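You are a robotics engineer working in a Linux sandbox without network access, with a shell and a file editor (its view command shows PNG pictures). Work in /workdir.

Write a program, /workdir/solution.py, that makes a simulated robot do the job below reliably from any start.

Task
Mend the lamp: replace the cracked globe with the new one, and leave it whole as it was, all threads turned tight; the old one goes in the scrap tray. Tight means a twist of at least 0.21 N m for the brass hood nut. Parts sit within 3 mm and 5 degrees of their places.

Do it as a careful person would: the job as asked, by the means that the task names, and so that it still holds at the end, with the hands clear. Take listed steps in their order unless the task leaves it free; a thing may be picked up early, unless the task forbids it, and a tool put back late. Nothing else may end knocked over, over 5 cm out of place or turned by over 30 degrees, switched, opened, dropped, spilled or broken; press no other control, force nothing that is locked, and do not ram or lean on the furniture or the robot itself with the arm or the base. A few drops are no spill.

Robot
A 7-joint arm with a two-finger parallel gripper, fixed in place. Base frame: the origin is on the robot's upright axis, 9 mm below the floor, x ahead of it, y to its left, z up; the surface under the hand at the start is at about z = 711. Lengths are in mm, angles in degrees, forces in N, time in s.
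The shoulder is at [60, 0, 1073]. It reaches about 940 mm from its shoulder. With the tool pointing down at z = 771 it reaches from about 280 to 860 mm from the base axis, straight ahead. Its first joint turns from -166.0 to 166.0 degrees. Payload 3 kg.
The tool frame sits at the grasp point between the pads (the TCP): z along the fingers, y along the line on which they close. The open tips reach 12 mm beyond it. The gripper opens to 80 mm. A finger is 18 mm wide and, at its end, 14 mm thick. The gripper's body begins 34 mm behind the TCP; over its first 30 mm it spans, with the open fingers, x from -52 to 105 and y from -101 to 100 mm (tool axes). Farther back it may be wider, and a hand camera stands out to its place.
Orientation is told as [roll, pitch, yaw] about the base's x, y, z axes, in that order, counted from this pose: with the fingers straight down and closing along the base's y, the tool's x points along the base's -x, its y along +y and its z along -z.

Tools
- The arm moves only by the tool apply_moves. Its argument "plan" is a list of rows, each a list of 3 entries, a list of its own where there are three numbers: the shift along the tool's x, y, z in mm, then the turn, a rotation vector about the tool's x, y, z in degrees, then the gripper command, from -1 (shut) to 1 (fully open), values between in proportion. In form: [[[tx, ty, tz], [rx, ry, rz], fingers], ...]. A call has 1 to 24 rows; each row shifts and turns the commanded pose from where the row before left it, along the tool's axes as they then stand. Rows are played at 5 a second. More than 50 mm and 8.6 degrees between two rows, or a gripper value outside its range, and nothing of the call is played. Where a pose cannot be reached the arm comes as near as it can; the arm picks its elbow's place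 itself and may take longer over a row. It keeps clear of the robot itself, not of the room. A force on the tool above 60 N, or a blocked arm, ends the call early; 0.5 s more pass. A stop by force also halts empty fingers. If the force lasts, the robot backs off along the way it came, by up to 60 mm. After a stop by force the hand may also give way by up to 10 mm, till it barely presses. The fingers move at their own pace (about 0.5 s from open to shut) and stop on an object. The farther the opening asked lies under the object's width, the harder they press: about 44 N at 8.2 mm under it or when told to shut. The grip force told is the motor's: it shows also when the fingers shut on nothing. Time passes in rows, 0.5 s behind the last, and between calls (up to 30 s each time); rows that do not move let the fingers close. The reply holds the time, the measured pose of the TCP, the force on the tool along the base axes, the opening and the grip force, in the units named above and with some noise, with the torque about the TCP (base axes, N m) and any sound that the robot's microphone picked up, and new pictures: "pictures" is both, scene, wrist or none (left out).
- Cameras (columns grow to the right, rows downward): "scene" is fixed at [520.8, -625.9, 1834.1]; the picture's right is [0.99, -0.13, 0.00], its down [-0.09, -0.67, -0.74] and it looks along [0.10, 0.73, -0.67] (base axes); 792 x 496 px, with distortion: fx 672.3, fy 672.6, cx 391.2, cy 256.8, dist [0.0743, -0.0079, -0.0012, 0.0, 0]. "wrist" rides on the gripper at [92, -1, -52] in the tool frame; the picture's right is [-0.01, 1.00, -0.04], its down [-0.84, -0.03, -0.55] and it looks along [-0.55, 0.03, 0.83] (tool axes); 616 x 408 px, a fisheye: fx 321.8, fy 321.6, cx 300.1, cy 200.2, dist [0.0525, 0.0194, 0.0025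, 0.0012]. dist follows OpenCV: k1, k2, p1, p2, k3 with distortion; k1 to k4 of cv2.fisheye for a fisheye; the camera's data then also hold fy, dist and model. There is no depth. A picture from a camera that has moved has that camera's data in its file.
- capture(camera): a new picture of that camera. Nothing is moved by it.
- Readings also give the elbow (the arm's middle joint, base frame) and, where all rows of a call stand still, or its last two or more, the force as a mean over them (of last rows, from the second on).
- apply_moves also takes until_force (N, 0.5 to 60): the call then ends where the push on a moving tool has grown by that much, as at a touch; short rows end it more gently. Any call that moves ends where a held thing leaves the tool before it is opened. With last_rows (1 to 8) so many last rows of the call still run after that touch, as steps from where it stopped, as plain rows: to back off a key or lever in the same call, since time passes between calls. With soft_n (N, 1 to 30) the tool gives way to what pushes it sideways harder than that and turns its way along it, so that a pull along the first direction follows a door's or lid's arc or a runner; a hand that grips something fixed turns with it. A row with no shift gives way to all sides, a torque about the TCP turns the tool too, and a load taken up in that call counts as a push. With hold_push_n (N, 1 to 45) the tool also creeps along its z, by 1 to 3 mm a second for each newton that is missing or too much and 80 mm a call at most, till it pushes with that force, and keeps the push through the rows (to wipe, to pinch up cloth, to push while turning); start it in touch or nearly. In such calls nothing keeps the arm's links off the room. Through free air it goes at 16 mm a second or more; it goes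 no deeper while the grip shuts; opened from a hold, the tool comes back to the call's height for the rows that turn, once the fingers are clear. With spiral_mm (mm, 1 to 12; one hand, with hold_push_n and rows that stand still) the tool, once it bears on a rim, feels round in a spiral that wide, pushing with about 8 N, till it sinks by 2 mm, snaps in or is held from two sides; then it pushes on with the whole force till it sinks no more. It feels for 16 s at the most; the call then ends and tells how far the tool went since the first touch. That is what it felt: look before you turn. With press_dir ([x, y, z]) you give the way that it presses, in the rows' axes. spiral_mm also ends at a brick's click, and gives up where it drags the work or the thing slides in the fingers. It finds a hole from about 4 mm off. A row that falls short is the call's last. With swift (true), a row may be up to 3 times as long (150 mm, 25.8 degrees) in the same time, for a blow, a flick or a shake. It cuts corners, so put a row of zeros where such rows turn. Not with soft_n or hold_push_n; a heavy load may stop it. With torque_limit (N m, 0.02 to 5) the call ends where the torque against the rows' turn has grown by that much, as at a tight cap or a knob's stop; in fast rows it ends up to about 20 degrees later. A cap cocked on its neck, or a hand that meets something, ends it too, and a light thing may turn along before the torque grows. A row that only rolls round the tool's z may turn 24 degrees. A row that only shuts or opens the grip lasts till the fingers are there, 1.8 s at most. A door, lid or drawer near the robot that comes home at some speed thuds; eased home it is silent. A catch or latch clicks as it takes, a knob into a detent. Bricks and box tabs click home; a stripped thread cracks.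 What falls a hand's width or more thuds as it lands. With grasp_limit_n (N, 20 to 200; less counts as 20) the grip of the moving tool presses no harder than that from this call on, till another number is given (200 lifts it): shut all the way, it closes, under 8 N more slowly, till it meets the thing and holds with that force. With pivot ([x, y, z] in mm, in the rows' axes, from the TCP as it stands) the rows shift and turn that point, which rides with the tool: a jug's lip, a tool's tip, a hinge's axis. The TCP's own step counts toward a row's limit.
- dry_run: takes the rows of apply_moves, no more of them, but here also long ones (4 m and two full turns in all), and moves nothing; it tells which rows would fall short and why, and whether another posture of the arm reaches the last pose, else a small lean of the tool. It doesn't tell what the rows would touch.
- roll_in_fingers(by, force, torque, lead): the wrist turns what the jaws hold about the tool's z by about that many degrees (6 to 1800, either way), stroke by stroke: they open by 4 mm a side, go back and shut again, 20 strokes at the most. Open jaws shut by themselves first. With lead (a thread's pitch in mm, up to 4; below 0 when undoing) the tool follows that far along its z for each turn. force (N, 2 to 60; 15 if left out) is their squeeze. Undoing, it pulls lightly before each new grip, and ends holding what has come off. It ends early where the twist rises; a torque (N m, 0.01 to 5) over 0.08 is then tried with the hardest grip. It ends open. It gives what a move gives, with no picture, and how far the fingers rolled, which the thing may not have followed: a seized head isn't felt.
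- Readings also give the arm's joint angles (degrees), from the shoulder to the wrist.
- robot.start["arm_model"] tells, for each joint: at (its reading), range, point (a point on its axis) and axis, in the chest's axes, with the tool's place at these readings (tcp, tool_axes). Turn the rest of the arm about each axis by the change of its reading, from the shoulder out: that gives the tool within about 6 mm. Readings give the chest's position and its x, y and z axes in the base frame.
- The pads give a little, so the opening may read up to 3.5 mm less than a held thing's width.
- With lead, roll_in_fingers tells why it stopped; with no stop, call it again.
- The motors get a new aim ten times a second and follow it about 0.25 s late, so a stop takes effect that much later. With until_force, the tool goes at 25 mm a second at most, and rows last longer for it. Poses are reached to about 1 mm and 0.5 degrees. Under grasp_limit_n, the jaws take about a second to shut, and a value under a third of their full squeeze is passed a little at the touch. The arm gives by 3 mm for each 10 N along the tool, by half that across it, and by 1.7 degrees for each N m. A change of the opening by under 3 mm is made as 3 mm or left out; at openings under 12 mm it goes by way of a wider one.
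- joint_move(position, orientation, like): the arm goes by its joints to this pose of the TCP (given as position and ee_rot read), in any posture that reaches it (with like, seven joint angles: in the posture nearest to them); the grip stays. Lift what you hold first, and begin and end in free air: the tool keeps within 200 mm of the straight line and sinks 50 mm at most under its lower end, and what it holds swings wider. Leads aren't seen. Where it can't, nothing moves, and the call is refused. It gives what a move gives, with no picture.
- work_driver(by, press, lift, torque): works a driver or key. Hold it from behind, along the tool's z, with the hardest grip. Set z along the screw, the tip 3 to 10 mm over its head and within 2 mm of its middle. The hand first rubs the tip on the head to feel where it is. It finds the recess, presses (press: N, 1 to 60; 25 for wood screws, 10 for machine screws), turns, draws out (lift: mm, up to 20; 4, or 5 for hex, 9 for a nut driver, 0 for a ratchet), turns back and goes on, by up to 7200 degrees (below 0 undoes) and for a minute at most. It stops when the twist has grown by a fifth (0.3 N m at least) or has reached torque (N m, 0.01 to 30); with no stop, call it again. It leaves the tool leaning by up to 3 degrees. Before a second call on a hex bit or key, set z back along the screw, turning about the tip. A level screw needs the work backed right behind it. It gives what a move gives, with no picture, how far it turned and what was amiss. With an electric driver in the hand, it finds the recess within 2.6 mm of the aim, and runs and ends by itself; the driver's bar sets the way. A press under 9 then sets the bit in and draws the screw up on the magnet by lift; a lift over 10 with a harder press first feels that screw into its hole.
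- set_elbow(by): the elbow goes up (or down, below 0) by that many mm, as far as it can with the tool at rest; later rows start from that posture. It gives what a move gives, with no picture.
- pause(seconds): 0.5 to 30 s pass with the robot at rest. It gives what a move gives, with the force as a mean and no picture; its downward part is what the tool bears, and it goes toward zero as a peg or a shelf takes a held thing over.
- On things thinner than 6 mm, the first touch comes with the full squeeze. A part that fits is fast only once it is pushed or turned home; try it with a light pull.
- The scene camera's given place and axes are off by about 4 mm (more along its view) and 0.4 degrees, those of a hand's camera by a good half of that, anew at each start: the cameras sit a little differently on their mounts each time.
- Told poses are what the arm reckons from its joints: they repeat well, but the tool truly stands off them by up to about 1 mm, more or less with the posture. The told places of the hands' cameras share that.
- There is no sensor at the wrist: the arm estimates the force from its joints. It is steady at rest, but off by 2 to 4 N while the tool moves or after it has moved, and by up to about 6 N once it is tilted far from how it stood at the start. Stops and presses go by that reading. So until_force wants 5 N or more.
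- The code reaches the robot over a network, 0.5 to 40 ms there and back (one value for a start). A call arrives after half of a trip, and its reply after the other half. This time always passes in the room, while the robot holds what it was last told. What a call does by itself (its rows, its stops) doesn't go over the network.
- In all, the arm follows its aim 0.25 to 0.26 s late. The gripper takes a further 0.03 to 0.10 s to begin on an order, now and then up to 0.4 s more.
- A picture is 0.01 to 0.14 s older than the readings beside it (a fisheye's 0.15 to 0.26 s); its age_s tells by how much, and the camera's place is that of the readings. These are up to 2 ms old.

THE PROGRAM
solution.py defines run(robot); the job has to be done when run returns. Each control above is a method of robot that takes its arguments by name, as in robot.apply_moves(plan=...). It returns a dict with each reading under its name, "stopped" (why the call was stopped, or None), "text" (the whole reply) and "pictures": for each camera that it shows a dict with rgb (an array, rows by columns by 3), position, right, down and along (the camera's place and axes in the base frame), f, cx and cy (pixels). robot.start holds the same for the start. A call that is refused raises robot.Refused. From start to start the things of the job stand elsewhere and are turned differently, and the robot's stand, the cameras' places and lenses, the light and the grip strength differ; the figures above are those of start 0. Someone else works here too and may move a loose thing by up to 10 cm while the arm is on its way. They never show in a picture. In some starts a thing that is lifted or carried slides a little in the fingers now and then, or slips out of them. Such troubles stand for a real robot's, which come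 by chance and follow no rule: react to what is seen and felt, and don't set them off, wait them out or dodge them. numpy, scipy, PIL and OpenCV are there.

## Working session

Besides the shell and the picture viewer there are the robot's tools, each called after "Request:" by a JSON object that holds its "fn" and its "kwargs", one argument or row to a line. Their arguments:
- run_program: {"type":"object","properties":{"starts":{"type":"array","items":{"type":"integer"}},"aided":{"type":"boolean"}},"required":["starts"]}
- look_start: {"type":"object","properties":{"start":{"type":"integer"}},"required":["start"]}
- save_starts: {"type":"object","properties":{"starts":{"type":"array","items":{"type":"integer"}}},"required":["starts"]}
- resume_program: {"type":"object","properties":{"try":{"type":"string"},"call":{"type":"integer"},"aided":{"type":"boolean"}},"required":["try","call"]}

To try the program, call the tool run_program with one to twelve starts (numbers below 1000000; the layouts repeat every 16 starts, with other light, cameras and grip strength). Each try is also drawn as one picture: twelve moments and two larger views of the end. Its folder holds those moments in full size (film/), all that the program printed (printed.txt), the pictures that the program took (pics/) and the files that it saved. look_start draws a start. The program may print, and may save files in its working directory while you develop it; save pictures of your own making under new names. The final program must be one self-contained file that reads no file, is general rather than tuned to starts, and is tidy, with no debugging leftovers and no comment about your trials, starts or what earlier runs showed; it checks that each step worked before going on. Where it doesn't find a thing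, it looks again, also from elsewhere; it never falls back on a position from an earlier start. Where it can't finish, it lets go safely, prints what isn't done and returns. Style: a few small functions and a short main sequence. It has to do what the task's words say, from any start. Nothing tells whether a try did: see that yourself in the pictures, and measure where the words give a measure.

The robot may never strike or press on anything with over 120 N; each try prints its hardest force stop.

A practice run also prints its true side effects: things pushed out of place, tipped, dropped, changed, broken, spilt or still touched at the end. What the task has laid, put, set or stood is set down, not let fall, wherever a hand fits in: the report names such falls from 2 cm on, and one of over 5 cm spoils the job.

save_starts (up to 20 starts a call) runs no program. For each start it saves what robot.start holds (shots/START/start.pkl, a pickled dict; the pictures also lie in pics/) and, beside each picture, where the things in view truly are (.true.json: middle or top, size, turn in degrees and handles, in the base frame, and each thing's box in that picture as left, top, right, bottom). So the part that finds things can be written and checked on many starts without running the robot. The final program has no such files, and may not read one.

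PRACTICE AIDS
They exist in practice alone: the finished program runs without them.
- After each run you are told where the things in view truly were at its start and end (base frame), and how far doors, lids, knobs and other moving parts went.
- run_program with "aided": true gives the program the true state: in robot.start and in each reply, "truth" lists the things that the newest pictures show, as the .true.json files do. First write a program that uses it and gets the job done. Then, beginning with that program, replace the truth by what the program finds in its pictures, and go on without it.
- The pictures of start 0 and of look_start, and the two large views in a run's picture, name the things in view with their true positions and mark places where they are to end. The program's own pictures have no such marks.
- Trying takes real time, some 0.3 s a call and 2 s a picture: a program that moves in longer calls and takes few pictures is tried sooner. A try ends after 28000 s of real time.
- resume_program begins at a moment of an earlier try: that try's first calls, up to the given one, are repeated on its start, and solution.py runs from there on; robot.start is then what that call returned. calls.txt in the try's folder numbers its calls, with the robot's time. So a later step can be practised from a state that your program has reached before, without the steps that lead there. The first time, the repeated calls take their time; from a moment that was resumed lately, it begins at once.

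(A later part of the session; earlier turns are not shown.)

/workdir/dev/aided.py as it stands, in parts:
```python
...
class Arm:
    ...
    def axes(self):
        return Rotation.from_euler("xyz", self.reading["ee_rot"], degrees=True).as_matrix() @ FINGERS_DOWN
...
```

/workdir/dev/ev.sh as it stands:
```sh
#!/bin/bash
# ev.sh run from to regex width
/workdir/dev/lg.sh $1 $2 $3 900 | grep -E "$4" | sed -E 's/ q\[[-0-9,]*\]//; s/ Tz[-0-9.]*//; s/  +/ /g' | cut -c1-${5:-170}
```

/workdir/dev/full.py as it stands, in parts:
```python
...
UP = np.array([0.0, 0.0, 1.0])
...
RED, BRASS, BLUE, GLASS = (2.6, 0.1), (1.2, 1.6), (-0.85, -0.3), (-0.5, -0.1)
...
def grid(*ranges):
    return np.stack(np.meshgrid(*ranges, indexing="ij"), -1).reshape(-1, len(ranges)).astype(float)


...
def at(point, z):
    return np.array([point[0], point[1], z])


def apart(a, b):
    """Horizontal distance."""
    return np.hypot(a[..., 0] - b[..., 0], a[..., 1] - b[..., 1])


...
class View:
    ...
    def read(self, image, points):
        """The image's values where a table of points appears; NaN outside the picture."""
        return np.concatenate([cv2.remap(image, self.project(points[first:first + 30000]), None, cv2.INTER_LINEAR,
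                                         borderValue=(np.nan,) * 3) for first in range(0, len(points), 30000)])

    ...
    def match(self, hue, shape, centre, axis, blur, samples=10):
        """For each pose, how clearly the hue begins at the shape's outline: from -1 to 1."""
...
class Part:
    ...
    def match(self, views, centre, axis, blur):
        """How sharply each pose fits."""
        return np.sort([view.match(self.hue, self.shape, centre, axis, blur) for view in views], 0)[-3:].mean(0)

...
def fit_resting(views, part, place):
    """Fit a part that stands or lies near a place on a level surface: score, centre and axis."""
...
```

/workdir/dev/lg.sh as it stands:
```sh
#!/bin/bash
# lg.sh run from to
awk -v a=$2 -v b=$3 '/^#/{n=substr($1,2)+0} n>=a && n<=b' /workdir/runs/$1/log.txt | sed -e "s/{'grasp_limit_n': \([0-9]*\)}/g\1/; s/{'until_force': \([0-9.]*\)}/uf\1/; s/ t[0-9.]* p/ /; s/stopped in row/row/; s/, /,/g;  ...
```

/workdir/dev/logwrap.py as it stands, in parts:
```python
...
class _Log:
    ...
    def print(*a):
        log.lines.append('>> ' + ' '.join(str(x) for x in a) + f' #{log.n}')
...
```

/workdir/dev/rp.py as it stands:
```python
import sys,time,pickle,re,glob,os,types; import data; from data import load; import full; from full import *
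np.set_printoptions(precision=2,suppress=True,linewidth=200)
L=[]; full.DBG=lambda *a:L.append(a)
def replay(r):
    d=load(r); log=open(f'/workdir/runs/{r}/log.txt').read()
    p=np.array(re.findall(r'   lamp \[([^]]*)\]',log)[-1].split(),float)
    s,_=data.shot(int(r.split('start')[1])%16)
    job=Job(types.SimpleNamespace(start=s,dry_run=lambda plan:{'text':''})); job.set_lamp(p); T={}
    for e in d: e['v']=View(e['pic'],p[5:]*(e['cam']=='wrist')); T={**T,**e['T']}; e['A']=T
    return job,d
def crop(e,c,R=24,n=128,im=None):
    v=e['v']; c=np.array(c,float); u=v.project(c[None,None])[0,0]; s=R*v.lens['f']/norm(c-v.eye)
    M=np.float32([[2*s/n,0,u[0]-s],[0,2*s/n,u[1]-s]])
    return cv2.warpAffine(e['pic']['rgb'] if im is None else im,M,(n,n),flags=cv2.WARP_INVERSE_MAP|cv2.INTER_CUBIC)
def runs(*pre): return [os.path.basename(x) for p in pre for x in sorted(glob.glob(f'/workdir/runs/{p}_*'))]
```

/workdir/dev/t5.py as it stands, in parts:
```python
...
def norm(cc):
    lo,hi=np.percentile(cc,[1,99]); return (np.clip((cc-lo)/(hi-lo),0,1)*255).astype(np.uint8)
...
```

```bash
cd /workdir/dev && ./ev.sh 017_start104 280 480 '>>|choose|fit |close|\|new globe|\|scrap|take|set_down' 210 | head -90
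```

```text
#280 set_down>travel>rise [280.1,519.6,971.8] [0.0,4.9,96.1] F[3.5,-0.1,-1.5] w48.6/49.0 |new globe ([282,499,972],-174,90)
#281 park>set_down>travel [290.4,518.7,971.2] [0.0,4.8,66.4] F[1.5,1.1,-1.6] w48.6/49.1 |new globe ([282,500,971],156,90)
#282 park>set_down>travel [290.4,519.3,757.4] [0.1,4.8,66.3] F[3.5,2.2,0.7] w48.6/49.1 |new globe ([282,501,757],156,90)
#283 park>set_down>touch uf6 [290.8,520.2,696.4] [0.1,4.9,66.3] F[2.0,1.2,-0.3] w48.6/49.1 ['row 22: touch'] |new globe ([283,502,696],156,90) |cracked globe ([304,622,687],-4,0) |scrap tray top ([302,619,651],
#284 set_down>touch>lift [291.0,520.3,694.7] [0.1,4.8,66.3] F[3.1,1.1,0.9] w48.6/48.9 |new globe ([283,502,695],156,90)
#285 park>set_down>touch uf6 [291.1,520.8,694.6] [0.2,4.9,66.3] F[1.6,1.1,0.1] w48.6/49.3 ['row 3: touch'] |cracked globe ([303,623,687],-4,0) |scrap tray top ([302,620,651],-74,None) |scrap tray ([302,620,664]
#286 set_down>touch>lift [291.4,520.6,694.2] [0.4,4.7,66.4] F[1.4,-0.5,6.1] w48.6/49.3 |new globe ([283,502,694],155,90)
#287 park>set_down>touch [291.2,519.6,694.9] [0.2,4.9,66.3] F[2.0,1.0,0.2] w48.6/49.0 |new globe ([283,501,695],156,90) |scrap tray top ([301,620,651],-74,None) |scrap tray ([301,620,664],-74,0)
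#288 set_down>let_go>grip g200 [291.3,519.7,694.5] [0.3,4.8,66.2] F[2.2,1.4,1.9] w70.4/0.0 |new globe ([284,503,672],156,90) |cracked globe ([299,625,687],-6,0) |scrap tray top ([296,622,651],-76,None) |scrap t
#289 set_down>let_go>lift [291.0,519.9,728.8] [0.2,4.8,66.3] F[2.7,-0.9,-1.2] w70.4/0.1 |cracked globe ([298,624,687],-6,0)
#290 set_down>let_go>rise [291.3,519.5,928.9] [0.2,4.9,66.3] F[1.3,0.7,0.4] w70.4/0.1 
 choose 126 [290.02 518.1 672.25] 66 0.0 11
#292 take>approach>travel [291.0,519.7,929.2] [-0.1,0.2,66.3] F[2.8,-0.2,-1.7] w70.4/0.2 
#293 take>approach>grip g200 [291.0,519.7,929.3] [-0.1,0.1,66.3] F[3.1,0.0,-1.4] w79.6/0.1 
#294 take>approach>look {'seconds': 0.5} [291.0,519.7,929.3] [-0.1,0.2,66.3] F[3.1,-0.1,-1.4] w79.6/0.0 
#295 take>approach>look pic24
 fit new globe [283.66 504.69 672.25] [-0.39 -0.92 0. ] [0.1 0.05 0.08 0.16 0.16] [0.61]
 close new globe 0.61
 choose 123 [291.59 523.35 672.25] 67 0.0 12
#297 take>approach>travel [292.6,524.8,722.1] [-0.2,0.0,67.2] F[1.7,2.2,0.2] w79.6/0.2 
#298 take>approach>grip g200 [292.6,524.8,722.1] [-0.2,0.0,67.3] F[1.0,1.8,-0.3] w79.6/0.0 
#299 take>approach>look {'seconds': 0.5} [292.6,524.8,722.1] [-0.2,0.0,67.3] F[1.1,1.8,-0.2] w79.6/0.0 
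#300 take>approach>look pic25
 fit new globe [284.19 505.14 672.25] [-0.4 -0.92 0. ] [0.04 0.03 0.07 0.08 0.08] [0.5]
 close new globe 0.4
 choose 126 [292.32 523.72 672.25] 66 0.0 11
#302 <lambda>>take>travel [293.3,525.4,722.3] [-0.1,0.0,66.4] F[1.1,1.1,0.1] w79.6/0.0 
#303 <lambda>>take>grip g200 [293.4,525.5,722.3] [-0.1,0.0,66.4] F[0.9,1.0,0.1] w70.4/0.1 
#304 <lambda>>take uf12 [293.5,526.3,694.0] [0.1,-0.1,66.4] F[2.0,0.6,1.9] w70.4/0.1 ['row 9: touch'] |cracked globe ([299,626,687],-6,0) |scrap tray top ([296,623,651],-76,None) |scrap tray ([296,623,664],-76,
>> Trying the new globe again: the fingers met something on their way down. #304
#305 <lambda>>grip g200 [293.5,526.2,694.0] [0.0,-0.1,66.4] F[1.8,1.6,1.0] w70.7/0.3 
 fit new globe [340.9 605.28 672.25] [ 0.21 -0.98 0. ] [0.15 0.26 0.24 0.11 0.29] [0.72]
 fit new globe [254.55 636.71 672.25] [-0.24 0.97 0. ] [0.19 0.27 0.27 0.27 0.2 ] [0.46]
 fit new globe [284.47 506.46 672.25] [-0.34 -0.94 0. ] [0.05 0.17 0.13 0.17 0.17] [0.51]
 fit new globe [392.1 473.91 672.25] [-0.48 -0.88 0. ] [0.02 0.1 0.13 0.13 0.13] [0.21]
 fit new globe [360.29 328.94 672.25] [ 0.74 -0.68 0. ] [0.09 0.13 0.13 0.13 0.14] [0.25]
 choose
 choose 125 [291.43 525.51 672.25] 70 0.0 12
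 fit new globe [283.73 504.93 672.25] [-0.39 -0.92 0. ] [0.13 0.07 0.08 0.17 0.17] [0.61]
 close new globe 0.61
 choose 124 [291.63 523.61 672.25] 67 0.0 12
 fit new globe [284.09 505.21 672.25] [-0.4 -0.92 0. ] [0.04 0.02 0.06 0.09 0.09] [0.45]
 close new globe 0.3
 choose 126 [292.24 523.78 672.25] 66 0.0 11
#341 <lambda>>take>travel [292.7,525.5,722.0] [0.1,-0.1,66.3] F[2.4,-0.5,-1.2] w79.9/0.0 
#342 <lambda>>take>grip g200 [292.7,525.6,722.0] [0.1,-0.2,66.3] F[2.4,-0.4,-1.1] w70.0/0.1 
#343 <lambda>>take uf12 [293.4,526.2,693.7] [0.4,-0.1,66.5] F[1.8,0.8,2.0] w70.0/0.3 ['row 9: touch'] |cracked globe ([299,627,687],-5,0) |scrap tray top ([296,624,651],-76,None) |scrap tray ([296,624,664],-76,
>> Trying the new globe again: the fingers met something on their way down. #343
#344 <lambda>>grip g200 [293.4,526.2,693.8] [0.3,-0.1,66.5] F[1.5,0.6,1.7] w70.0/0.2 
 fit new globe [340.78 605.89 672.25] [ 0.22 -0.98 0. ] [0.17 0.27 0.25 0.12 0.28] [0.75]
 fit new globe [254.04 637.91 672.25] [-0.24 0.97 0. ] [0.19 0.27 0.27 0.27 0.23] [0.48]
 fit new globe [283.77 507.18 672.25] [-0.37 -0.93 0. ] [0.05 0.18 0.12 0.18 0.18] [0.52]
 fit new globe [390.3 474.02 672.25] [-0.42 -0.91 0. ] [0.03 0.12 0.13 0.11 0.13] [0.21]
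 fit new globe [359.35 329.62 672.25] [ 0.74 -0.68 0. ] [0.08 0.15 0.14 0.14 0.14] [0.27]
 choose
 choose 128 [291.23 526.04 672.25] 68 0.0 10
 fit new globe [283.88 504.96 672.25] [-0.38 -0.92 0. ] [0.12 0.13 0.09 0.19 0.19] [0.61]
 close new globe 0.61
 choose 124 [291.67 523.69 672.25] 67 0.0 12
 fit new globe [284.23 505.19 672.25] [-0.4 -0.92 0. ] [0.03 0.03 0.06 0.11 0.11] [0.45]
 close new globe 0.3
 choose 126 [292.37 523.77 672.25] 66 0.0 11
#379 <lambda>>take>travel [293.3,526.6,724.0] [-0.1,0.0,66.3] F[1.4,-1.2,-0.3] w79.9/0.0 
#380 <lambda>>take>grip g200 [293.3,526.6,724.0] [-0.1,0.0,66.3] F[1.5,-1.1,-0.2] w70.0/0.2 
#381 <lambda>>take uf12 [292.5,527.0,693.9] [0.4,-0.4,66.4] F[1.3,1.6,0.3] w70.0/0.3 ['row 9: touch'] |cracked globe ([298,628,687],-5,0) |scrap tray top ([295,626,651],-76,None) |scrap tray ([295,626,664],-76,
>> Trying the new globe again: the fingers met something on their way down. #381
#382 <lambda>>grip g200 [292.9,526.1,694.0] [0.1,0.0,66.4] F[1.2,-0.9,0.1] w70.0/0.1 |cracked globe ([298,627,687],-5,0) |scrap tray top ([295,625,651],-76,None) |scrap tray ([295,625,664],-76,0)
 fit new globe [340.19 606.47 672.25] [ 0.21 -0.98 0. ] [0.17 0.26 0.26 0.09 0.3 ] [0.75]
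 fit new globe [252.7 637.87 672.25] [-0.25 0.97 0. ] [0.19 0.27 0.27 0.27 0.22] [0.46]
 fit new globe [281.98 540.97 672.25] [-0.46 0.89 0. ] [0.04 0.18 0.21 0.18 0.18] [0.33]
 fit new globe [392.53 473.6 672.25] [-0.45 -0.89 0. ] [0.03 0.12 0.13 0.13 0.13] [0.24]
 fit new globe [472.1 398.84 672.25] [-0.53 -0.85 0. ] [0.07 0.11 0.11 0.15 0.14] [0.18]
 choose
 choose
 fit new globe [339.96 606.76 672.25] [ 0.21 -0.98 0. ] [0.16 0.27 0.27 0.29 0.29] [0.77]
 fit new globe [262.86 589.98 672.25] [-0.25 0.97 0. ] [0.19 0.2 0.26 0.26 0.22] [0.43]
 fit new globe [283.68 507.23 672.25] [-0.36 -0.93 0. ] [0.05 0.17 0.13 0.18 0.18] [0.52]
 fit new globe [350.28 365.16 672.25] [0.63 0.77 0. ] [0.08 0.17 0.2 0.12 0.13] [0.4]
 fit new globe [392.35 473.83 672.25] [-0.51 -0.86 0. ] [0.04 0.12 0.13 0.13 0.13] [0.23]
 choose
 choose 128 [291.04 526.12 672.25] 69 0.0 11
 fit new globe [284.08 505. 672.25] [-0.39 -0.92 0. ] [0.14 0.08 0.1 0.18 0.18] [0.61]
 close new globe 0.61
 choose 124 [291.92 523.71 672.25] 67 0.0 12
 fit new globe [284.09 505.47 672.25] [-0.4 -0.92 0. ] [0.02 0.03 0.05 0.09 0.09] [0.45]
 close new globe 0.3
 choose 127 [292.19 524.06 672.25] 66 0.0 11
#432 <lambda>>take>travel [292.1,524.2,722.5] [-0.5,0.6,66.4] F[2.4,0.2,-1.4] w79.9/0.1 
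#433 <lambda>>take>grip g200 [292.1,524.2,722.5] [-0.5,0.6,66.4] F[2.1,0.2,-1.3] w70.0/0.1 
#434 <lambda>>take uf12 [293.1,525.2,694.2] [-0.1,0.3,66.5] F[2.9,0.0,3.0] w70.0/0.1 ['row 9: touch'] |cracked globe ([298,628,687],-5,0) |scrap tray top ([295,626,651],-76,None) |scrap tray ([295,626,664],-76,
```

```bash
cd /workdir/dev && ./ev.sh 017_start113 0 2000 '>>|rough|choose|fit nut|close nut|\|nut' 230 | head -70; echo; ./ev.sh 017_start107 0 2000 '>>|rough|fit nut|close nut|\|nut' 200 | head -40
```

```text
start |new globe ([620,170,783],-15,0) |hood ([630,358,939],-50,0) |nut ([630,358,960],-50,0) |cracked globe ([630,358,899],-50,0) |scrap tray top ([531,660,753],-18,None)
 choose 17 [452.34 245.95 762.58] 32 0.0 60
#42 <lambda>>take>travel [631.1,357.7,1016.7] [0.1,0.3,32.1] F[0.0,1.1,-0.2] w13.0/0.0 
#43 <lambda>>take>travel [630.6,357.7,1015.8] [0.2,0.1,32.1] F[-0.7,1.5,-0.1] w13.0/0.1 
#44 <lambda>>take>grip g200 [630.6,357.7,1015.8] [0.1,0.1,32.1] F[-0.9,1.4,-0.1] w46.1/0.0 
#45 <lambda>>take uf12 [630.8,358.1,966.4] [0.1,0.2,32.1] F[-0.6,0.9,-0.8] w46.1/0.0 
#50 <lambda>>take>unscrew [629.8,357.7,966.8] [-0.1,0.0,172.5] F[-3.7,-0.7,-0.5] w23.5/55.6 |nut ([630,358,960],151,0)
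#57 <lambda>>take>unscrew [629.9,357.7,967.6] [0.0,-0.2,172.4] F[-4.0,-0.9,0.6] w24.4/56.1 |nut ([630,358,961],-8,0)
#59 take>unscrew>comes_free [629.9,357.7,967.6] [0.0,-0.2,172.1] F[-5.5,-0.9,-1.2] w24.4/55.9 |nut ([630,358,961],-9,0)
#64 <lambda>>take>unscrew [630.4,357.6,968.4] [-0.1,0.0,172.2] F[-0.5,0.1,0.8] w23.8/54.7 |nut ([630,358,961],-168,0)
#71 <lambda>>take>unscrew [629.6,357.8,968.8] [-0.2,-0.2,172.2] F[-5.6,-2.0,-0.3] w24.4/55.8 |nut ([630,358,962],32,0)
#78 <lambda>>take>unscrew [630.5,357.8,969.2] [-0.2,0.0,172.2] F[0.4,0.4,-1.1] w24.1/56.4 |nut ([630,358,962],-128,0)
#84 take>unscrew>grip g200 [629.9,357.5,969.6] [-0.5,0.1,-28.1] F[-2.5,-0.7,-0.1] w24.1/55.8 |nut ([630,358,962],-129,0)
#85 <lambda>>take>unscrew [630.2,357.7,970.2] [-0.2,0.1,172.5] F[-4.4,-2.6,-0.4] w24.1/55.8 |nut ([630,358,963],72,0)
#87 take>unscrew>comes_free [630.2,357.6,970.2] [-0.2,0.0,172.2] F[-5.6,-1.1,-0.8] w24.1/55.7 |nut ([630,358,963],71,0)
#91 take>unscrew>grip g200 [631.0,357.2,970.3] [-0.1,-0.1,-28.2] F[-1.2,-1.2,-0.9] w24.1/56.2 |nut ([630,358,963],73,0)
#92 <lambda>>take>unscrew [629.4,357.7,970.9] [-0.1,-0.3,172.3] F[-5.3,0.0,0.9] w24.1/55.4 |nut ([630,358,963],-86,0)
#99 <lambda>>take>unscrew [630.1,357.5,971.2] [0.2,-0.1,172.2] F[-4.2,-3.3,-0.6] w24.1/55.3 |nut ([630,358,964],114,0)
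#106 <lambda>>take>unscrew [630.2,357.8,972.4] [0.1,-0.1,172.2] F[-3.1,-1.3,0.6] w24.4/55.9 |nut ([630,358,964],-46,0)
#112 take>unscrew>grip g200 [630.9,357.4,971.9] [0.2,-0.1,-27.8] F[-0.6,-0.4,-1.0] w23.8/55.9 |nut ([630,358,964],-45,0)
#113 <lambda>>take>unscrew [630.1,358.0,972.3] [-0.1,-0.2,172.3] F[-2.9,0.4,-2.3] w23.8/55.9 |nut ([631,358,965],155,0)
#114 take>unscrew>comes_free [630.3,357.8,976.2] [-0.1,-0.3,172.1] F[-3.2,0.6,-3.0] w23.8/55.8 |nut ([631,358,968],154,0)
#115 take>unscrew>comes_free [630.9,358.0,980.5] [-0.2,-0.2,171.8] F[-0.2,-0.4,-2.8] w23.8/56.0 |nut ([631,358,973],154,0)
#117 <lambda>>take>lift [630.7,357.9,1022.5] [-0.2,-0.1,171.8] F[-0.8,1.8,-1.8] w23.8/56.3 |nut ([631,358,1015],154,0)
 choose 17 [452.42 246.09 766.4 ] 32 0.0 58
#119 park>set_down>travel [452.5,247.3,1018.9] [0.0,0.0,32.1] F[0.1,1.3,-1.2] w23.8/55.8 |nut ([452,247,1011],14,0)
#120 park>set_down>travel [452.9,246.4,852.0] [0.0,0.0,32.1] F[-0.1,0.1,-0.5] w23.8/56.2 |nut ([453,246,844],15,0)
#121 park>set_down>touch uf6 [452.7,247.2,780.4] [0.0,0.1,32.2] F[0.3,0.7,0.2] w23.8/56.1 |nut ([452,247,773],15,0)
#122 park>set_down>touch uf6 [453.0,247.8,764.9] [0.0,0.0,32.2] F[1.2,0.0,0.2] w23.8/56.1 ['row 7: touch'] |nut ([453,247,757],15,0)
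#124 park>set_down>touch [452.1,246.6,764.9] [0.0,0.1,32.2] F[-0.1,0.8,-0.7] w23.8/55.8 |nut ([452,246,757],15,0)
#125 set_down>let_go>grip g200 [452.2,246.6,765.0] [0.0,0.0,31.9] F[-0.2,0.9,-0.5] w45.8/0.1 |nut ([446,255,758],14,3)
#126 set_down>let_go>lift [452.8,246.4,799.9] [0.0,0.0,31.9] F[-0.5,1.5,-2.2] w45.8/0.0 |nut ([447,255,792],15,0)
#127 set_down>let_go>rise [452.8,247.3,1018.5] [0.0,0.0,31.9] F[-1.1,0.2,-2.2] w45.8/0.0 |nut ([447,256,1010],15,0)
#128 <lambda>>take>travel [631.1,357.9,1017.6] [0.0,0.1,31.9] F[1.0,0.4,-0.9] w45.8/0.1 |nut ([625,367,1009],15,1)
#129 <lambda>>take>travel [631.0,357.8,1002.6] [0.0,0.0,31.9] F[-0.3,0.3,-1.0] w45.8/0.2 |nut ([625,367,994],15,1)
#130 <lambda>>take>grip g200 [631.0,357.7,1002.4] [0.0,0.1,31.9] F[-0.5,0.6,-0.7] w53.6/0.1 ['heard: thud']
#131 <lambda>>take uf12 [631.1,358.2,953.1] [0.0,0.1,31.9] F[-0.2,0.9,0.6] w53.6/0.1 
#133 <lambda>>take>lift [630.6,358.4,1002.7] [0.0,0.1,31.9] F[-0.1,0.6,-1.1] w31.9/56.1 
 choose 19 [422.33 386.55 774.83] 47 0.0 49
#148 <lambda>>discard>take uf12 [631.3,358.2,931.5] [-0.2,0.0,31.9] F[-0.7,-0.6,-0.8] w71.9/0.0 
 choose 31 [531.1 658.09 821.46] 54 0.0 32
 choose 10 [617.91 170.45 815.1 ] 47 0.0 51
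 choose 10 [618.73 169.07 815.1 ] 47 0.0 51
 choose 10 [619.1 169.56 815.1 ] 47 0.0 50
#185 <lambda>>take>travel [618.8,171.0,864.7] [0.1,0.1,46.7] F[-0.9,1.8,-0.7] w79.5/0.1 
#186 <lambda>>take>grip g200 [618.8,170.9,864.7] [0.1,0.1,46.7] F[-0.9,1.9,-0.7] w71.6/0.0 
#187 <lambda>>take uf12 [619.1,170.5,815.0] [0.1,0.1,46.7] F[-0.2,0.9,-0.5] w71.6/0.0 
#189 <lambda>>take>lift [618.9,170.2,907.6] [0.1,0.1,46.7] F[-0.1,0.8,-1.3] w49.9/55.7 
 choose 9 [422.33 386.55 774.83] 47 0.0 49
 choose 9 [421.68 384.5 774.83] 47 0.0 50
 choose 16 [495.75 418.08 774.83] 334 0.0 32
 choose 16 [494.88 414.05 774.83] 344 0.0 30
 choose 16 [494.79 413.3 774.83] 344 0.0 30
#248 <lambda>>take>travel [496.3,414.6,825.3] [0.1,0.1,-16.6] F[-1.0,0.8,-0.8] w80.0/0.0 
#249 <lambda>>take>grip g200 [496.4,414.6,825.3] [0.1,0.1,-16.6] F[-0.9,0.9,-0.8] w53.9/0.0 
#250 <lambda>>take uf12 [496.0,414.6,775.4] [0.1,0.1,-16.6] F[-0.3,0.9,-1.1] w53.9/0.0 
#252 <lambda>>take>lift [496.1,414.6,824.5] [0.1,0.1,-16.6] F[-0.1,1.6,-2.0] w31.6/56.1 
 choose 9 [452.42 246.09 764.4 ] 32 0.0 94
 rough 1.0 2.4
 rough -1.0 3.4
 fit nut [462.03 249.29 762.01] [-0.57 -0.82 0. ] [-0.09 -0.08 -0.08 -0.08 -0.08 -0.09] [-0.21]
 close nut -0.21
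 rough 1.0 16.9
 rough -1.0 20.3
 fit nut [593.62 562.42 762.01] [0.91 0.41 0. ] [0.52 0.53 0.53 0.53 0.53 0.52] [0.89]
 rough 1.0 5.1
 rough -1.0 5.1
 fit nut [784.68 453.6 762.01] [ 0.33 -0.94 0. ] [0.09 0.14 0.16 0.16 0.16 0.09] [0.35]
 rough 1.0 4.3
 rough -1.0 4.6

start |new globe ([614,319,703],-35,0) |hood ([546,564,852],-38,0) |nut ([546,564,872],-38,0) |cracked globe ([546,564,813],-38,0) |scrap tray top ([344,676,674],-53,None)
#43 <lambda>>take>travel [548.2,564.1,928.5] [-0.2,0.2,48.8] F[-0.4,-0.8,-1.0] w10.5/0.1 
#44 <lambda>>take>travel [548.0,563.6,928.2] [-0.3,0.1,48.8] F[0.4,-0.4,-0.7] w10.5/0.1 
#45 <lambda>>take>grip g200 [548.0,563.6,928.2] [-0.3,0.1,48.8] F[0.4,-0.5,-0.7] w43.5/0.1 
#46 <lambda>>take uf12 [547.4,563.3,879.3] [-0.3,0.1,48.8] F[-0.6,-0.7,0.0] w43.5/0.0 
#51 <lambda>>take>unscrew [545.7,563.4,879.2] [0.1,0.0,-170.8] F[-6.8,-3.9,1.4] w21.2/51.0 |hood ([546,564,852],-37,0) |nut ([546,564,872],163,0) |cracked globe ([546,564,813],-37,0)
#58 <lambda>>take>unscrew [545.5,563.3,879.8] [0.3,0.0,-170.8] F[-8.5,-4.7,0.9] w22.0/51.1 |nut ([546,564,873],3,0)
#64 take>unscrew>grip g200 [548.5,562.9,880.3] [0.1,-0.1,-11.1] F[0.3,-4.1,-1.8] w21.5/50.8 |nut ([546,564,873],4,0)
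#65 <lambda>>take>unscrew [544.8,563.1,880.5] [0.3,-0.1,-170.8] F[-6.1,-4.7,0.6] w21.5/50.9 |nut ([546,564,873],-156,0)
#71 take>unscrew>grip g200 [547.9,563.0,880.6] [0.0,-0.1,-11.0] F[-2.6,-2.1,-0.9] w21.8/50.7 |nut ([546,564,873],-155,0)
#72 <lambda>>take>unscrew [545.6,563.2,880.9] [0.2,-0.1,-170.8] F[-6.3,-2.8,-1.0] w21.8/51.6 |nut ([546,564,874],45,0)
#78 take>unscrew>grip g200 [547.9,563.0,881.4] [0.0,0.1,-10.9] F[-2.6,-4.2,-1.1] w21.8/51.2 |nut ([546,564,874],46,0)
#79 <lambda>>take>unscrew [545.6,563.1,881.6] [0.2,-0.1,-170.6] F[-6.9,-5.7,1.3] w21.8/50.8 |nut ([546,564,874],-114,0)
#82 unscrew>regrip_nut>grip g200 [545.6,563.1,881.6] [0.1,-0.2,-170.4] F[-1.2,-0.8,-0.4] w38.8/0.1 |nut ([546,564,874],-113,0)
#86 <lambda>>take>unscrew [545.4,563.3,882.6] [0.3,0.0,-170.6] F[-7.2,-5.3,2.1] w21.5/50.8 |nut ([546,564,875],86,0)
#93 <lambda>>take>unscrew [546.1,563.3,882.8] [0.3,-0.2,-170.8] F[-7.7,-2.8,1.8] w22.0/51.2 |nut ([546,564,875],-73,0)
#100 <lambda>>take>unscrew [545.7,563.2,883.2] [0.3,-0.1,-170.5] F[-6.6,-2.6,-1.8] w21.5/51.4 |nut ([546,564,876],128,0)
#107 <lambda>>take>unscrew [546.2,563.3,883.9] [0.0,-0.1,-170.9] F[-4.9,-3.2,0.8] w22.0/50.9 |nut ([546,564,876],-31,0)
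#114 <lambda>>take>unscrew [546.2,563.5,884.1] [0.2,-0.2,-170.8] F[-3.8,0.0,-0.8] w21.2/51.1 |nut ([546,564,877],170,0)
#115 take>unscrew>comes_free [546.5,563.1,887.9] [0.2,-0.2,-170.9] F[-3.4,-1.7,-1.8] w21.2/51.0 |nut ([546,564,880],170,0)
#116 take>unscrew>comes_free [548.0,564.1,892.6] [0.2,-0.1,-171.2] F[-1.0,-1.3,-2.5] w21.2/51.0 |nut ([548,565,885],169,0)
#118 <lambda>>take>lift [548.3,563.3,933.0] [0.2,-0.1,-171.3] F[-1.6,-0.3,-1.9] w21.2/50.7 |nut ([548,564,925],169,0)
#120 park>set_down>travel [442.3,442.8,929.1] [0.0,-0.1,49.0] F[0.3,-0.4,0.6] w21.2/50.9 |nut ([441,443,921],30,0)
#121 park>set_down>travel [442.8,442.9,771.7] [-0.1,-0.1,49.1] F[-1.3,0.6,-0.4] w21.2/50.2 |nut ([442,443,764],30,0)
#122 park>set_down>touch uf6 [442.3,443.4,699.5] [-0.1,0.0,49.1] F[-1.8,-1.3,-0.9] w21.2/51.3 |nut ([441,444,692],30,0)
#123 park>set_down>touch uf6 [442.7,443.3,685.3] [-0.1,0.0,49.1] F[-1.7,-0.8,0.1] w21.2/50.6 ['row 7: touch'] |nut ([442,444,678],30,0)
#125 park>set_down>touch [442.2,443.0,685.3] [-0.1,0.0,49.1] F[-0.1,-0.5,-0.8] w21.2/50.5 |nut ([441,443,678],30,0)
#129 <lambda>>take>travel [547.3,563.8,929.3] [-0.1,0.1,49.1] F[-0.7,-0.4,-1.5] w43.2/0.0 
#130 <lambda>>take>travel [547.4,564.0,915.2] [-0.1,0.0,49.1] F[-0.5,0.7,0.8] w43.2/0.0 
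#131 <lambda>>take>grip g200 [547.4,564.0,915.1] [-0.1,0.0,49.1] F[-0.6,0.5,0.8] w50.2/0.0 
#132 <lambda>>take uf12 [547.4,563.7,865.7] [-0.1,0.0,49.1] F[-1.8,-1.1,1.2] w50.2/0.1 
#134 <lambda>>take>lift [547.4,563.4,915.0] [-0.1,0.0,49.1] F[-0.7,-0.8,-2.1] w29.0/50.5 |hood ([546,564,902],-37,0)
#149 <lambda>>discard>take uf12 [547.4,564.1,842.8] [0.0,-0.1,49.0] F[-2.1,-0.5,-0.5] w66.0/0.0 
#219 <lambda>>take>travel [558.2,305.1,781.7] [-0.1,0.0,31.3] F[-0.1,-1.4,-1.1] w80.0/0.0 
#220 <lambda>>take>grip g200 [558.2,305.1,781.7] [-0.1,0.0,31.3] F[-0.1,-1.4,-0.9] w66.0/0.0 
#221 <lambda>>take uf12 [558.1,305.1,732.7] [-0.1,-0.1,31.3] F[-1.9,-0.5,-0.3] w66.0/0.1 
#223 <lambda>>take>lift [557.6,305.0,823.7] [-0.1,-0.1,31.3] F[-0.8,-0.7,-2.8] w45.2/50.5 |new globe ([558,307,794],-35,0)
#250 <lambda>>take>travel [340.2,531.6,744.7] [-0.1,-0.2,61.9] F[-2.0,-0.3,-0.8] w80.0/0.1 
#251 <lambda>>take>grip g200 [340.2,531.6,744.7] [-0.1,-0.2,61.9] F[-2.0,-0.5,-0.8] w50.0/0.0 
#252 <lambda>>take uf12 [340.3,531.4,695.0] [-0.1,-0.1,62.0] F[-1.0,-0.9,-1.4] w50.0/0.0 
```

```bash
cd /workdir/dev && ./ev.sh 017_start104 0 283 '>>|choose|   tray|\|scrap|heard' 260 | head -60; python3 -c "
from rp import *
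job,d=replay('017_start104')
for k,t in d[-1]['A'].items(): print(k,{a:b for a,b in t.items() if a in('centre','top','size','yaw','foot_top_z')})
"
```

```text
start |new globe ([476,528,683],-24,0) |hood ([384,376,849],-44,0) |nut ([384,376,871],-44,0) |cracked globe ([384,376,806],-44,0) |scrap tray top ([302,611,651],-73,None)
#16 measure_lamp>travel [361.7,371.8,927.3] [-0.1,0.2,-31.1] F[1.7,-1.4,-0.1] w79.9/0.1 |scrap tray ([302,611,664],-73,0) |leaflet ([753,290,782],-49,0)
 tray [306.25 623.79] [126.08 156.96]
 choose 20 [176.51 414.35 656.92] 74 0.0 48
 tray [304.92 615.54] [124.4 152.04]
#42 <lambda>>take>travel [383.1,375.8,929.1] [0.1,-0.1,49.3] F[0.9,2.2,-1.0] w11.2/0.0 
#43 <lambda>>take>travel [383.3,375.8,927.0] [0.0,-0.1,49.4] F[2.8,0.7,0.0] w11.2/0.1 
#44 <lambda>>take>grip g200 [383.3,375.8,926.9] [0.0,-0.1,49.4] F[2.8,0.7,0.0] w45.2/0.1 
#45 <lambda>>take uf12 [383.4,376.2,878.1] [0.0,-0.1,49.4] F[1.5,0.2,0.7] w45.2/0.1 
#50 <lambda>>take>unscrew [384.0,375.6,878.5] [0.1,-0.1,-170.5] F[3.3,-1.6,1.6] w23.8/48.5 |nut ([384,376,871],156,0)
#57 <lambda>>take>unscrew [383.3,375.5,878.4] [0.1,-0.1,-170.6] F[1.0,-3.3,0.0] w23.5/48.9 |nut ([384,376,872],-6,0)
#64 <lambda>>take>unscrew [383.6,375.5,880.0] [0.1,0.0,-170.5] F[2.7,-4.1,1.4] w24.1/48.7 |nut ([384,376,872],-166,0)
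#71 <lambda>>take>unscrew [383.5,375.5,880.4] [0.0,-0.2,-170.6] F[1.1,0.1,1.4] w23.1/49.3 |nut ([384,376,873],33,0)
#78 <lambda>>take>unscrew [383.7,375.7,880.9] [0.0,0.0,-170.6] F[2.3,-3.9,2.1] w24.1/49.0 |nut ([384,376,873],-127,0)
#85 <lambda>>take>unscrew [384.2,375.6,881.0] [0.1,0.0,-170.6] F[4.8,-1.5,-1.2] w23.5/48.8 |nut ([384,376,874],74,0)
#92 <lambda>>take>unscrew [383.2,375.5,882.0] [0.1,0.1,-170.5] F[2.4,-1.6,3.1] w23.8/48.6 |nut ([384,376,875],-86,0)
#99 <lambda>>take>unscrew [383.8,375.6,882.8] [-0.1,-0.2,-170.8] F[1.1,-1.6,3.3] w23.5/49.7 |nut ([384,376,875],114,0)
#106 <lambda>>take>unscrew [383.7,375.6,883.1] [0.1,-0.1,-170.6] F[3.0,-2.3,0.9] w23.8/49.3 |nut ([384,376,876],-46,0)
#113 <lambda>>take>unscrew [383.6,376.0,882.8] [-0.1,0.0,-170.9] F[1.8,0.8,-1.1] w23.8/49.0 |nut ([383,376,876],155,0)
#117 <lambda>>take>lift [382.9,376.3,933.7] [-0.1,0.0,-171.1] F[2.6,0.7,-3.2] w23.8/48.8 |nut ([383,376,927],154,0)
 choose 20 [176.8 414.71 664.2 ] 74 0.0 46
#128 <lambda>>take>travel [383.4,375.5,929.2] [0.2,0.1,49.1] F[0.6,0.0,-1.0] w44.5/0.0 
#129 <lambda>>take>travel [382.9,376.3,912.3] [0.2,0.1,49.2] F[1.7,0.6,2.2] w44.5/0.1 
#130 <lambda>>take>grip g200 [382.8,376.1,912.2] [0.2,0.1,49.2] F[1.6,0.2,1.4] w52.7/0.0 
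#131 <lambda>>take uf12 [383.5,376.3,862.9] [0.2,0.1,49.2] F[2.9,0.5,2.4] w52.7/0.0 
#133 <lambda>>take>lift [382.6,375.9,914.2] [0.2,0.1,49.2] F[0.4,1.5,-1.0] w31.6/48.6 |hood ([383,376,900],-44,0)
 choose 20 [452.61 177.58 673.42] 24 0.0 46
#148 <lambda>>discard>take uf12 [383.2,376.2,841.8] [0.1,0.0,49.1] F[1.3,0.7,1.9] w70.0/0.1 
>> Trying the cracked globe again: it slipped out of the fingers. #150
#151 <lambda>>discard>grip g200 [383.7,376.2,925.8] [0.2,0.0,49.1] F[0.5,2.1,-1.8] w70.0/0.0 
#161 <lambda>>discard>take uf12 [382.7,375.9,841.9] [0.1,0.0,49.1] F[2.0,1.2,1.4] w70.0/0.1 
 tray [303.69 614.97] [124.52 139.84]
 choose 13 [303.69 614.97 723.07] 68 0.0 31
#175 scrap>set_down>touch uf6 [303.2,615.1,723.4] [0.1,0.1,68.7] F[1.8,1.0,1.0] w49.0/49.3 ['row 7: touch'] |cracked globe ([304,616,687],-3,0) |scrap tray top ([302,613,651],-73,None) |scrap tray ([302,613,664],-73,0)
#176 set_down>touch>lift [304.1,616.2,723.5] [0.1,0.1,68.7] F[0.8,1.6,3.5] w49.0/48.9 |cracked globe ([305,617,687],-3,0) |scrap tray top ([303,614,651],-73,None) |scrap tray ([303,614,664],-73,0)
#177 scrap>set_down>touch [303.3,615.2,723.6] [0.1,0.1,68.7] F[2.2,0.9,-0.8] w49.0/49.0 |cracked globe ([304,616,687],-3,0) |scrap tray top ([302,613,651],-73,None) |scrap tray ([302,613,664],-73,0)
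 tray [304.02 617.87] [126.43 141.76]
 choose 13 [480.08 526.55 719.07] 101 0.0 38
 choose 13 [476.15 527.18 719.07] 102 0.0 37
 choose 13 [476.14 527.44 719.07] 102 0.0 37
#198 <lambda>>take>travel [475.4,527.3,769.7] [0.1,0.0,101.7] F[2.7,0.2,0.0] w79.9/0.1 
#199 <lambda>>take>grip g200 [475.4,527.3,769.7] [0.1,0.0,101.7] F[2.7,0.4,0.2] w70.0/0.2 
#200 <lambda>>take uf12 [475.6,527.5,720.3] [0.1,0.0,101.7] F[1.8,0.9,1.0] w70.0/0.1 
#202 <lambda>>take>lift [475.6,526.9,804.3] [0.1,0.0,101.7] F[2.6,0.9,-3.1] w25.2/0.1 ['row 15: the held thing left the tool'] |new globe ([563,535,672],-84,90)
>> Trying the new globe again: it slipped out of the fingers. #202
#203 <lambda>>grip g200 [475.6,526.7,804.2] [0.1,0.0,101.7] F[2.8,1.1,-3.1] w70.4/0.1 
 choose 123 [542.34 531.46 672.25] 187 0.0 16
 choose 121 [543.33 532.99 672.25] -174 0.0 17
 choose 100 [542.72 532.75 672.25] -174 -15.0 23
#239 <lambda>>take>travel [542.7,533.1,930.2] [0.1,15.3,-174.4] F[1.1,0.2,-1.4] w79.6/0.0 
#240 <lambda>>take>travel [542.6,532.8,723.0] [0.1,15.2,-174.4] F[0.3,1.5,-0.6] w79.6/0.0 
#241 <lambda>>take>grip g200 [542.6,532.8,723.0] [0.1,15.2,-174.4] F[0.4,1.6,-0.6] w69.7/0.0 
#242 <lambda>>take uf12 [543.0,533.3,672.6] [0.0,15.2,-174.4] F[2.0,-0.4,0.0] w69.7/0.1 
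#244 <lambda>>take>lift [543.4,533.0,769.8] [0.1,15.2,-174.4] F[2.9,1.2,-2.8] w49.0/49.3 |new globe ([564,535,769],-85,90)
 choose 138 [537.78 304.98 677.09] 33 -10.0 12
 choose 173 [537.85 305.03 672.25] 33 0.0 5
 choose 149 [539.68 302.71 672.25] 33 0.0 7
 choose 116 [539.87 303.23 672.25] 34 -5.0 13
#267 <lambda>>take>travel [540.6,303.4,721.8] [0.0,4.9,33.4] F[1.0,1.2,-1.3] w79.9/0.1 
#268 <lambda>>take>grip g200 [540.6,303.4,721.8] [0.0,4.9,33.4] F[1.1,1.0,-1.3] w70.0/0.1 
new globe {'centre': [284.0, 503.0, 672.0], 'size': [50.0, 50.0, 72.0], 'yaw': 156.0, 'foot_top_z': [638.0, 706.0]}
lamp hood {'centre': [451.0, 177.0, 660.0], 'size': [77.0, 77.0, 26.0], 'yaw': -77.0, 'foot_top_z': [647.0, 673.0]}
brass hood nut {'centre': [177.0, 416.0, 655.0], 'size': [25.0, 25.0, 17.0], 'yaw': 42.0, 'foot_top_z': [647.0, 664.0]}
cracked globe {'centre': [296.0, 627.0, 687.0], 'size': [50.0, 50.0, 72.0], 'yaw': -5.0, 'foot_top_z': [651.0, 723.0]}
scrap tray {'centre': [294.0, 625.0, 664.0], 'size': [134.0, 119.0, 35.0], 'yaw': -75.0, 'foot_top_z': [647.0, 682.0]}
leaflet {'centre': [753.0, 290.0, 782.0], 'size': [404.0, 191.0, 271.0], 'yaw': -49.0, 'foot_top_z': [647.0, 917.0]}
```

```bash
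cd /workdir && cat > solution.py <<'EOF'
def run(robot):
    def show(tag, r):
        t = [x for x in r.get('truth') or [] if 'nut' in x['name']]
        print(tag, r['time'], r['position'], r['grip_width'], r['ft_force'], t and (t[0]['centre'], t[0].get('tilt')), [l for l in r['text'].split('\n') if 'heard' in l])
    def mv(dz, w, n=3): return robot.apply_moves(plan=[[[0,0,-dz/n],[0,0,0],w/40-1]]*n)
    show('open 27', mv(0, 27))
    show('open 32', mv(0, 32))
    show('open 46', mv(0, 46))
    show('up', mv(35, 46))
    for _ in range(2): show('wait', robot.pause(seconds=5))
    show('open 80', mv(0, 80))
EOF
```

```text
(no output)
```

Request:
{"fn": "resume_program", "kwargs": {
  "try": "017_start113",
  "call": 124,
  "aided": true
}}

```text
start 113: the program ran to its end; ended at 210 s after 7 calls; force stops 0; side effects: none; picture: runs/018_start113/film.png
truly, at the start (base frame, mm): new globe middle [620.0, 170.0, 783.0], turned -15.0 degrees; lamp hood middle [630.0, 358.0, 939.0], turned -50.0 degrees; brass hood nut middle [630.0, 358.0, 960.0], turned -50.0 degrees; cracked globe middle [630.0, 358.0, 899.0], turned -50.0 degrees; scrap tray top [531.0, 660.0, 753.0], turned -18.0 degrees
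truly, at the end (base frame, mm): new globe middle [620.0, 170.0, 783.0], turned -15.0 degrees; lamp hood middle [630.0, 358.0, 939.0], turned -50.0 degrees; brass hood nut middle [446.0, 255.0, 757.0], turned 14.0 degrees; cracked globe middle [630.0, 358.0, 899.0], turned -50.0 degrees; scrap tray top [531.0, 660.0, 753.0], turned -18.0 degrees; scrap tray middle [531.0, 660.0, 765.0], turned -18.0 degrees
open 27 194.0 [452.3, 246.6, 765.0] 26.7 [-0.1, 0.9, -0.5] ([451.0, 247.0, 757.0], 3) []
open 32 195.3 [452.3, 246.6, 765.0] 31.6 [-0.3, 0.9, -0.7] ([450.0, 249.0, 757.0], 3) []
open 46 196.4 [452.3, 246.6, 765.1] 45.8 [-0.3, 0.8, -0.3] ([447.0, 255.0, 758.0], 3) []
up 197.5 [452.2, 247.1, 799.6] 45.8 [-0.7, -0.2, -1.4] ([446.0, 255.0, 757.0], 0) []
wait 203.0 [452.4, 247.1, 799.5] 45.8 [-0.7, -0.1, -1.3] ([446.0, 255.0, 757.0], 0) []
wait 208.5 [452.4, 247.1, 799.5] 45.8 [-0.7, -0.1, -1.3] ([446.0, 255.0, 757.0], 0) []
open 80 209.8 [452.4, 247.1, 799.5] 79.8 [-0.7, 0.0, -1.4] ([446.0, 255.0, 757.0], 0) []
```

```bash
cd /workdir/dev && cat > t_close.py <<'EOF'
from rp import *
from multiprocessing import Pool
def one(r):
    job,d=replay(r); out=[]; p=job.new
    for i,e in enumerate(d):
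        if 'approach' not in e['where']: continue
        tcp=np.array(e['reading']['position']); t=e['A']['new globe']; c=np.array(t['centre'],float)
        present=apart(c,tcp)<28 and c[2]<job.table+50
        low=tcp[2]<job.table+200
        if present: place=at(c,job.table)
        else:
            place=at(tcp,job.table)
            if apart(c,tcp)<90: continue
        views=[e['v']] if not low else [d[i-1]['v'],e['v']]
        _,cc,ax=fit_resting(views,p,place); v=e['v']
        sc=[v.match(p.hue,p.shape[k:k+1],cc,ax,s*p.radius,n)[0] for k,s,n in ((0,.12,6),(0,.25,6),(0,.35,6),(1,0,10),(1,.03,10),(1,.12,10))]
        out.append((r,i,present,low,apart(cc,c),abs(ax[2]),*sc))
    return out
with Pool(8) as P: R=sum(P.map(one,runs('017','014')),[])
for pres in (True,False):
  for low in (False,True):
    A=np.array([x[4:] for x in R if x[2]==pres and x[3]==low])
    print('present' if pres else 'absent','low' if low else 'high',len(A)); print(np.percentile(A,[0,10,50,90,100],axis=0))
for x in R:
    if x[2] and x[6]<.33: print(x[:4],np.array(x[4:]))
EOF
nproc; python3 t_close.py
```

```text
2multiprocessing.pool.RemoteTraceback: 
"""
Traceback (most recent call last):
  File "/workdir/dev/t_close.py", line 8, in one
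    present=apart(c,tcp)<28 and c[2]<job.table+50
            ~~~~~^^^^^^^
  File "/workdir/dev/full.py", line 68, in apart
    return np.hypot(a[..., 0] - b[..., 0], a[..., 1] - b[..., 1])
                                ~^^^^^^^^
IndexError: too many indices for array: array is 0-dimensional, but 1 were indexed
"""

The above exception was the direct cause of the following exception:

Traceback (most recent call last):
  File "/workdir/dev/t_close.py", line 19, in <module>
    with Pool(8) as P: R=sum(P.map(one,runs('017','014')),[])
                             ~~~~~^^^^^^^^^^^^^^^^^^^^^^^
IndexError: too many indices for array: array is 0-dimensional, but 1 were indexed
```

```bash
cd /workdir/dev && python3 - <<'EOF'
s=open('rp.py').read()
s+='''
def tcp_of(e):
    v=e['v']; cam=np.array([[-0.01,1,-0.04],[-0.84,-0.03,-0.55],[-0.55,0.03,0.83]])
    return v.eye-v.axes@(cam@np.array([92,-1,-52]))
'''
open('rp.py','w').write(s)
EOF
sed -i "s/tcp=np.array(e\['reading'\]\['position'\])/tcp=tcp_of(e)/; s/Pool(8)/Pool(2)/" t_close.py && python3 t_close.py
```

```text
present high 24
[[ 0.27  0.    0.09 -0.05 -0.12  0.13  0.34  0.12]
 [ 0.42  0.    0.2   0.2   0.16  0.17  0.35  0.38]
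 [ 1.63  1.    0.71  0.65  0.61  0.25  0.55  0.52]
 [29.8   1.    0.9   0.94  0.84  0.32  0.66  0.65]
 [30.86  1.    0.92  0.96  0.98  0.33  0.72  0.75]]
present low 19
[[0.12 0.   0.29 0.43 0.43 0.   0.23 0.37]
 [0.34 0.   0.31 0.43 0.44 0.01 0.24 0.4 ]
 [0.81 1.   0.77 0.83 0.85 0.24 0.65 0.52]
 [2.46 1.   0.89 0.95 0.96 0.3  0.72 0.7 ]
 [2.71 1.   0.91 0.96 0.97 0.33 0.74 0.76]]
absent high 32
[[126.01   0.    -0.52  -0.62  -0.73  -0.04  -0.03  -0.23]
 [147.41   0.    -0.32  -0.5   -0.61   0.     0.    -0.02]
 [195.22   0.    -0.12  -0.17  -0.26   0.11   0.26   0.34]
 [351.97   0.     0.12   0.16   0.23   0.24   0.52   0.68]
 [573.19   1.     0.35   0.35   0.36   0.28   0.59   0.91]]
absent low 30
[[ 99.26   0.    -0.56  -0.71  -0.95  -0.03  -0.12  -0.41]
 [122.49   0.    -0.33  -0.52  -0.53  -0.01  -0.01  -0.17]
 [160.28   0.    -0.13  -0.03  -0.03   0.1    0.12   0.1 ]
 [257.23   1.     0.14   0.3    0.39   0.13   0.25   0.48]
 [579.16   1.     0.26   0.55   0.57   0.15   0.38   0.67]]
('017_start104', 47, np.True_, np.True_) [2.71 0.   0.29 0.43 0.44 0.01 0.23 0.52]
('017_start104', 57, np.True_, np.True_) [2.44 0.   0.3  0.43 0.44 0.   0.23 0.51]
('017_start104', 71, np.True_, np.True_) [2.42 0.   0.31 0.43 0.44 0.   0.24 0.5 ]
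('017_start115', 14, np.True_, np.False_) [29.82  0.    0.25  0.31  0.23  0.24  0.36  0.4 ]
('017_start115', 19, np.True_, np.False_) [29.78  0.    0.2   0.22  0.25  0.24  0.34  0.38]
('017_start115', 24, np.True_, np.False_) [29.52  0.    0.26  0.25  0.24  0.25  0.36  0.4 ]
('017_start115', 29, np.True_, np.False_) [30.51  0.    0.21  0.15  0.28  0.25  0.35  0.37]
('017_start115', 34, np.True_, np.False_) [30.86  0.    0.2   0.19  0.13  0.26  0.35  0.38]
('017_start115', 39, np.True_, np.False_) [ 3.21  1.    0.09 -0.05 -0.12  0.26  0.54  0.12]
```

```bash
cd /workdir/dev && cat > t.py <<'EOF'
from rp import *
job,d=replay('017_start115'); p=job.new; ims=[]
for i in (2,3,4,14,39):
    e=d[i]; t=e['A']['new globe']; c=np.array(t['centre'],float); v=e['v']
    print(i,e['where'],t['centre'],t.get('tilt'),'true pose: match',p.match([v],c,UP,0),[round(v.match(h,p.shape[k:k+1],c,UP,s*p.radius,10)[0],2) for h in (p.hue,None) for k,s in ((0,0),(0,.12),(1,0),(1,.03))])
    L.clear(); fit_resting([v],p,at(c,job.table)); print('   ',L[-1][2:])
    ims.append(crop(e,c,70,200))
for i in (2,3,4,14,39):
    e=d[i]; c=np.array(e['A']['new globe']['centre'],float); v=e['v']
    im=np.uint8(np.clip(norm(v.colour[...,:2]-GLASS,axis=-1)*200,0,255)); ims.append(crop(e,c,70,200,im))
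data.grid(ims,5)
EOF
python3 t.py
```

```text
2 measure_lamp>survey>look [716.0, 210.0, 745.0] 0 true pose: match [0.05] [np.float64(0.04), np.float64(0.69), np.float64(0.07), np.float64(0.25), np.float64(0.04), np.float64(0.71), np.float64(0.08), np.float64(0.27)]
    (array([721.01, 208.23, 745.86]), array([ 0., -0.,  1.]), array([0.19, 0.14, 0.14, 0.08, 0.07], dtype=float32), array([0.84]))
3 measure_lamp>survey>look [716.0, 210.0, 745.0] 0 true pose: match [0.06] [np.float64(0.05), np.float64(0.7), np.float64(0.07), np.float64(0.2), np.float64(0.06), np.float64(0.72), np.float64(0.07), np.float64(0.21)]
    (array([723.18, 207.67, 745.86]), array([ 0., -0.,  1.]), array([0.18, 0.15, 0.15, 0.15, 0.15], dtype=float32), array([0.85]))
4 measure_lamp>survey>look [716.0, 210.0, 745.0] 0 true pose: match [0.01] [np.float64(0.03), np.float64(0.59), np.float64(-0.01), np.float64(0.05), np.float64(0.03), np.float64(0.62), np.float64(-0.0), np.float64(0.05)]
    (array([719.87, 207.78, 745.86]), array([0., 0., 1.]), array([0.17, 0.08, 0.08, 0.04, 0.04], dtype=float32), array([0.74]))
14 take>approach>look [716.0, 210.0, 745.0] 0 true pose: match [-0.11] [np.float64(-0.08), np.float64(0.13), np.float64(-0.13), np.float64(-0.13), np.float64(-0.08), np.float64(0.25), np.float64(-0.04), np.float64(-0.16)]
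    (array([706.43, 238.24, 734.42]), array([-0.74,  0.67,  0.  ]), array([0.12, 0.1 , 0.18, 0.18, 0.1 ], dtype=float32), array([0.25]))
39 search>approach>look [716.0, 210.0, 745.0] 0 true pose: match [-0.11] [np.float64(-0.08), np.float64(0.13), np.float64(-0.13), np.float64(-0.14), np.float64(-0.06), np.float64(0.31), np.float64(-0.03), np.float64(-0.08)]
    (array([718.99, 208.83, 745.86]), array([0., 0., 1.]), array([0.18, 0.08, 0.17, 0.18, 0.08], dtype=float32), array([0.09]))
```

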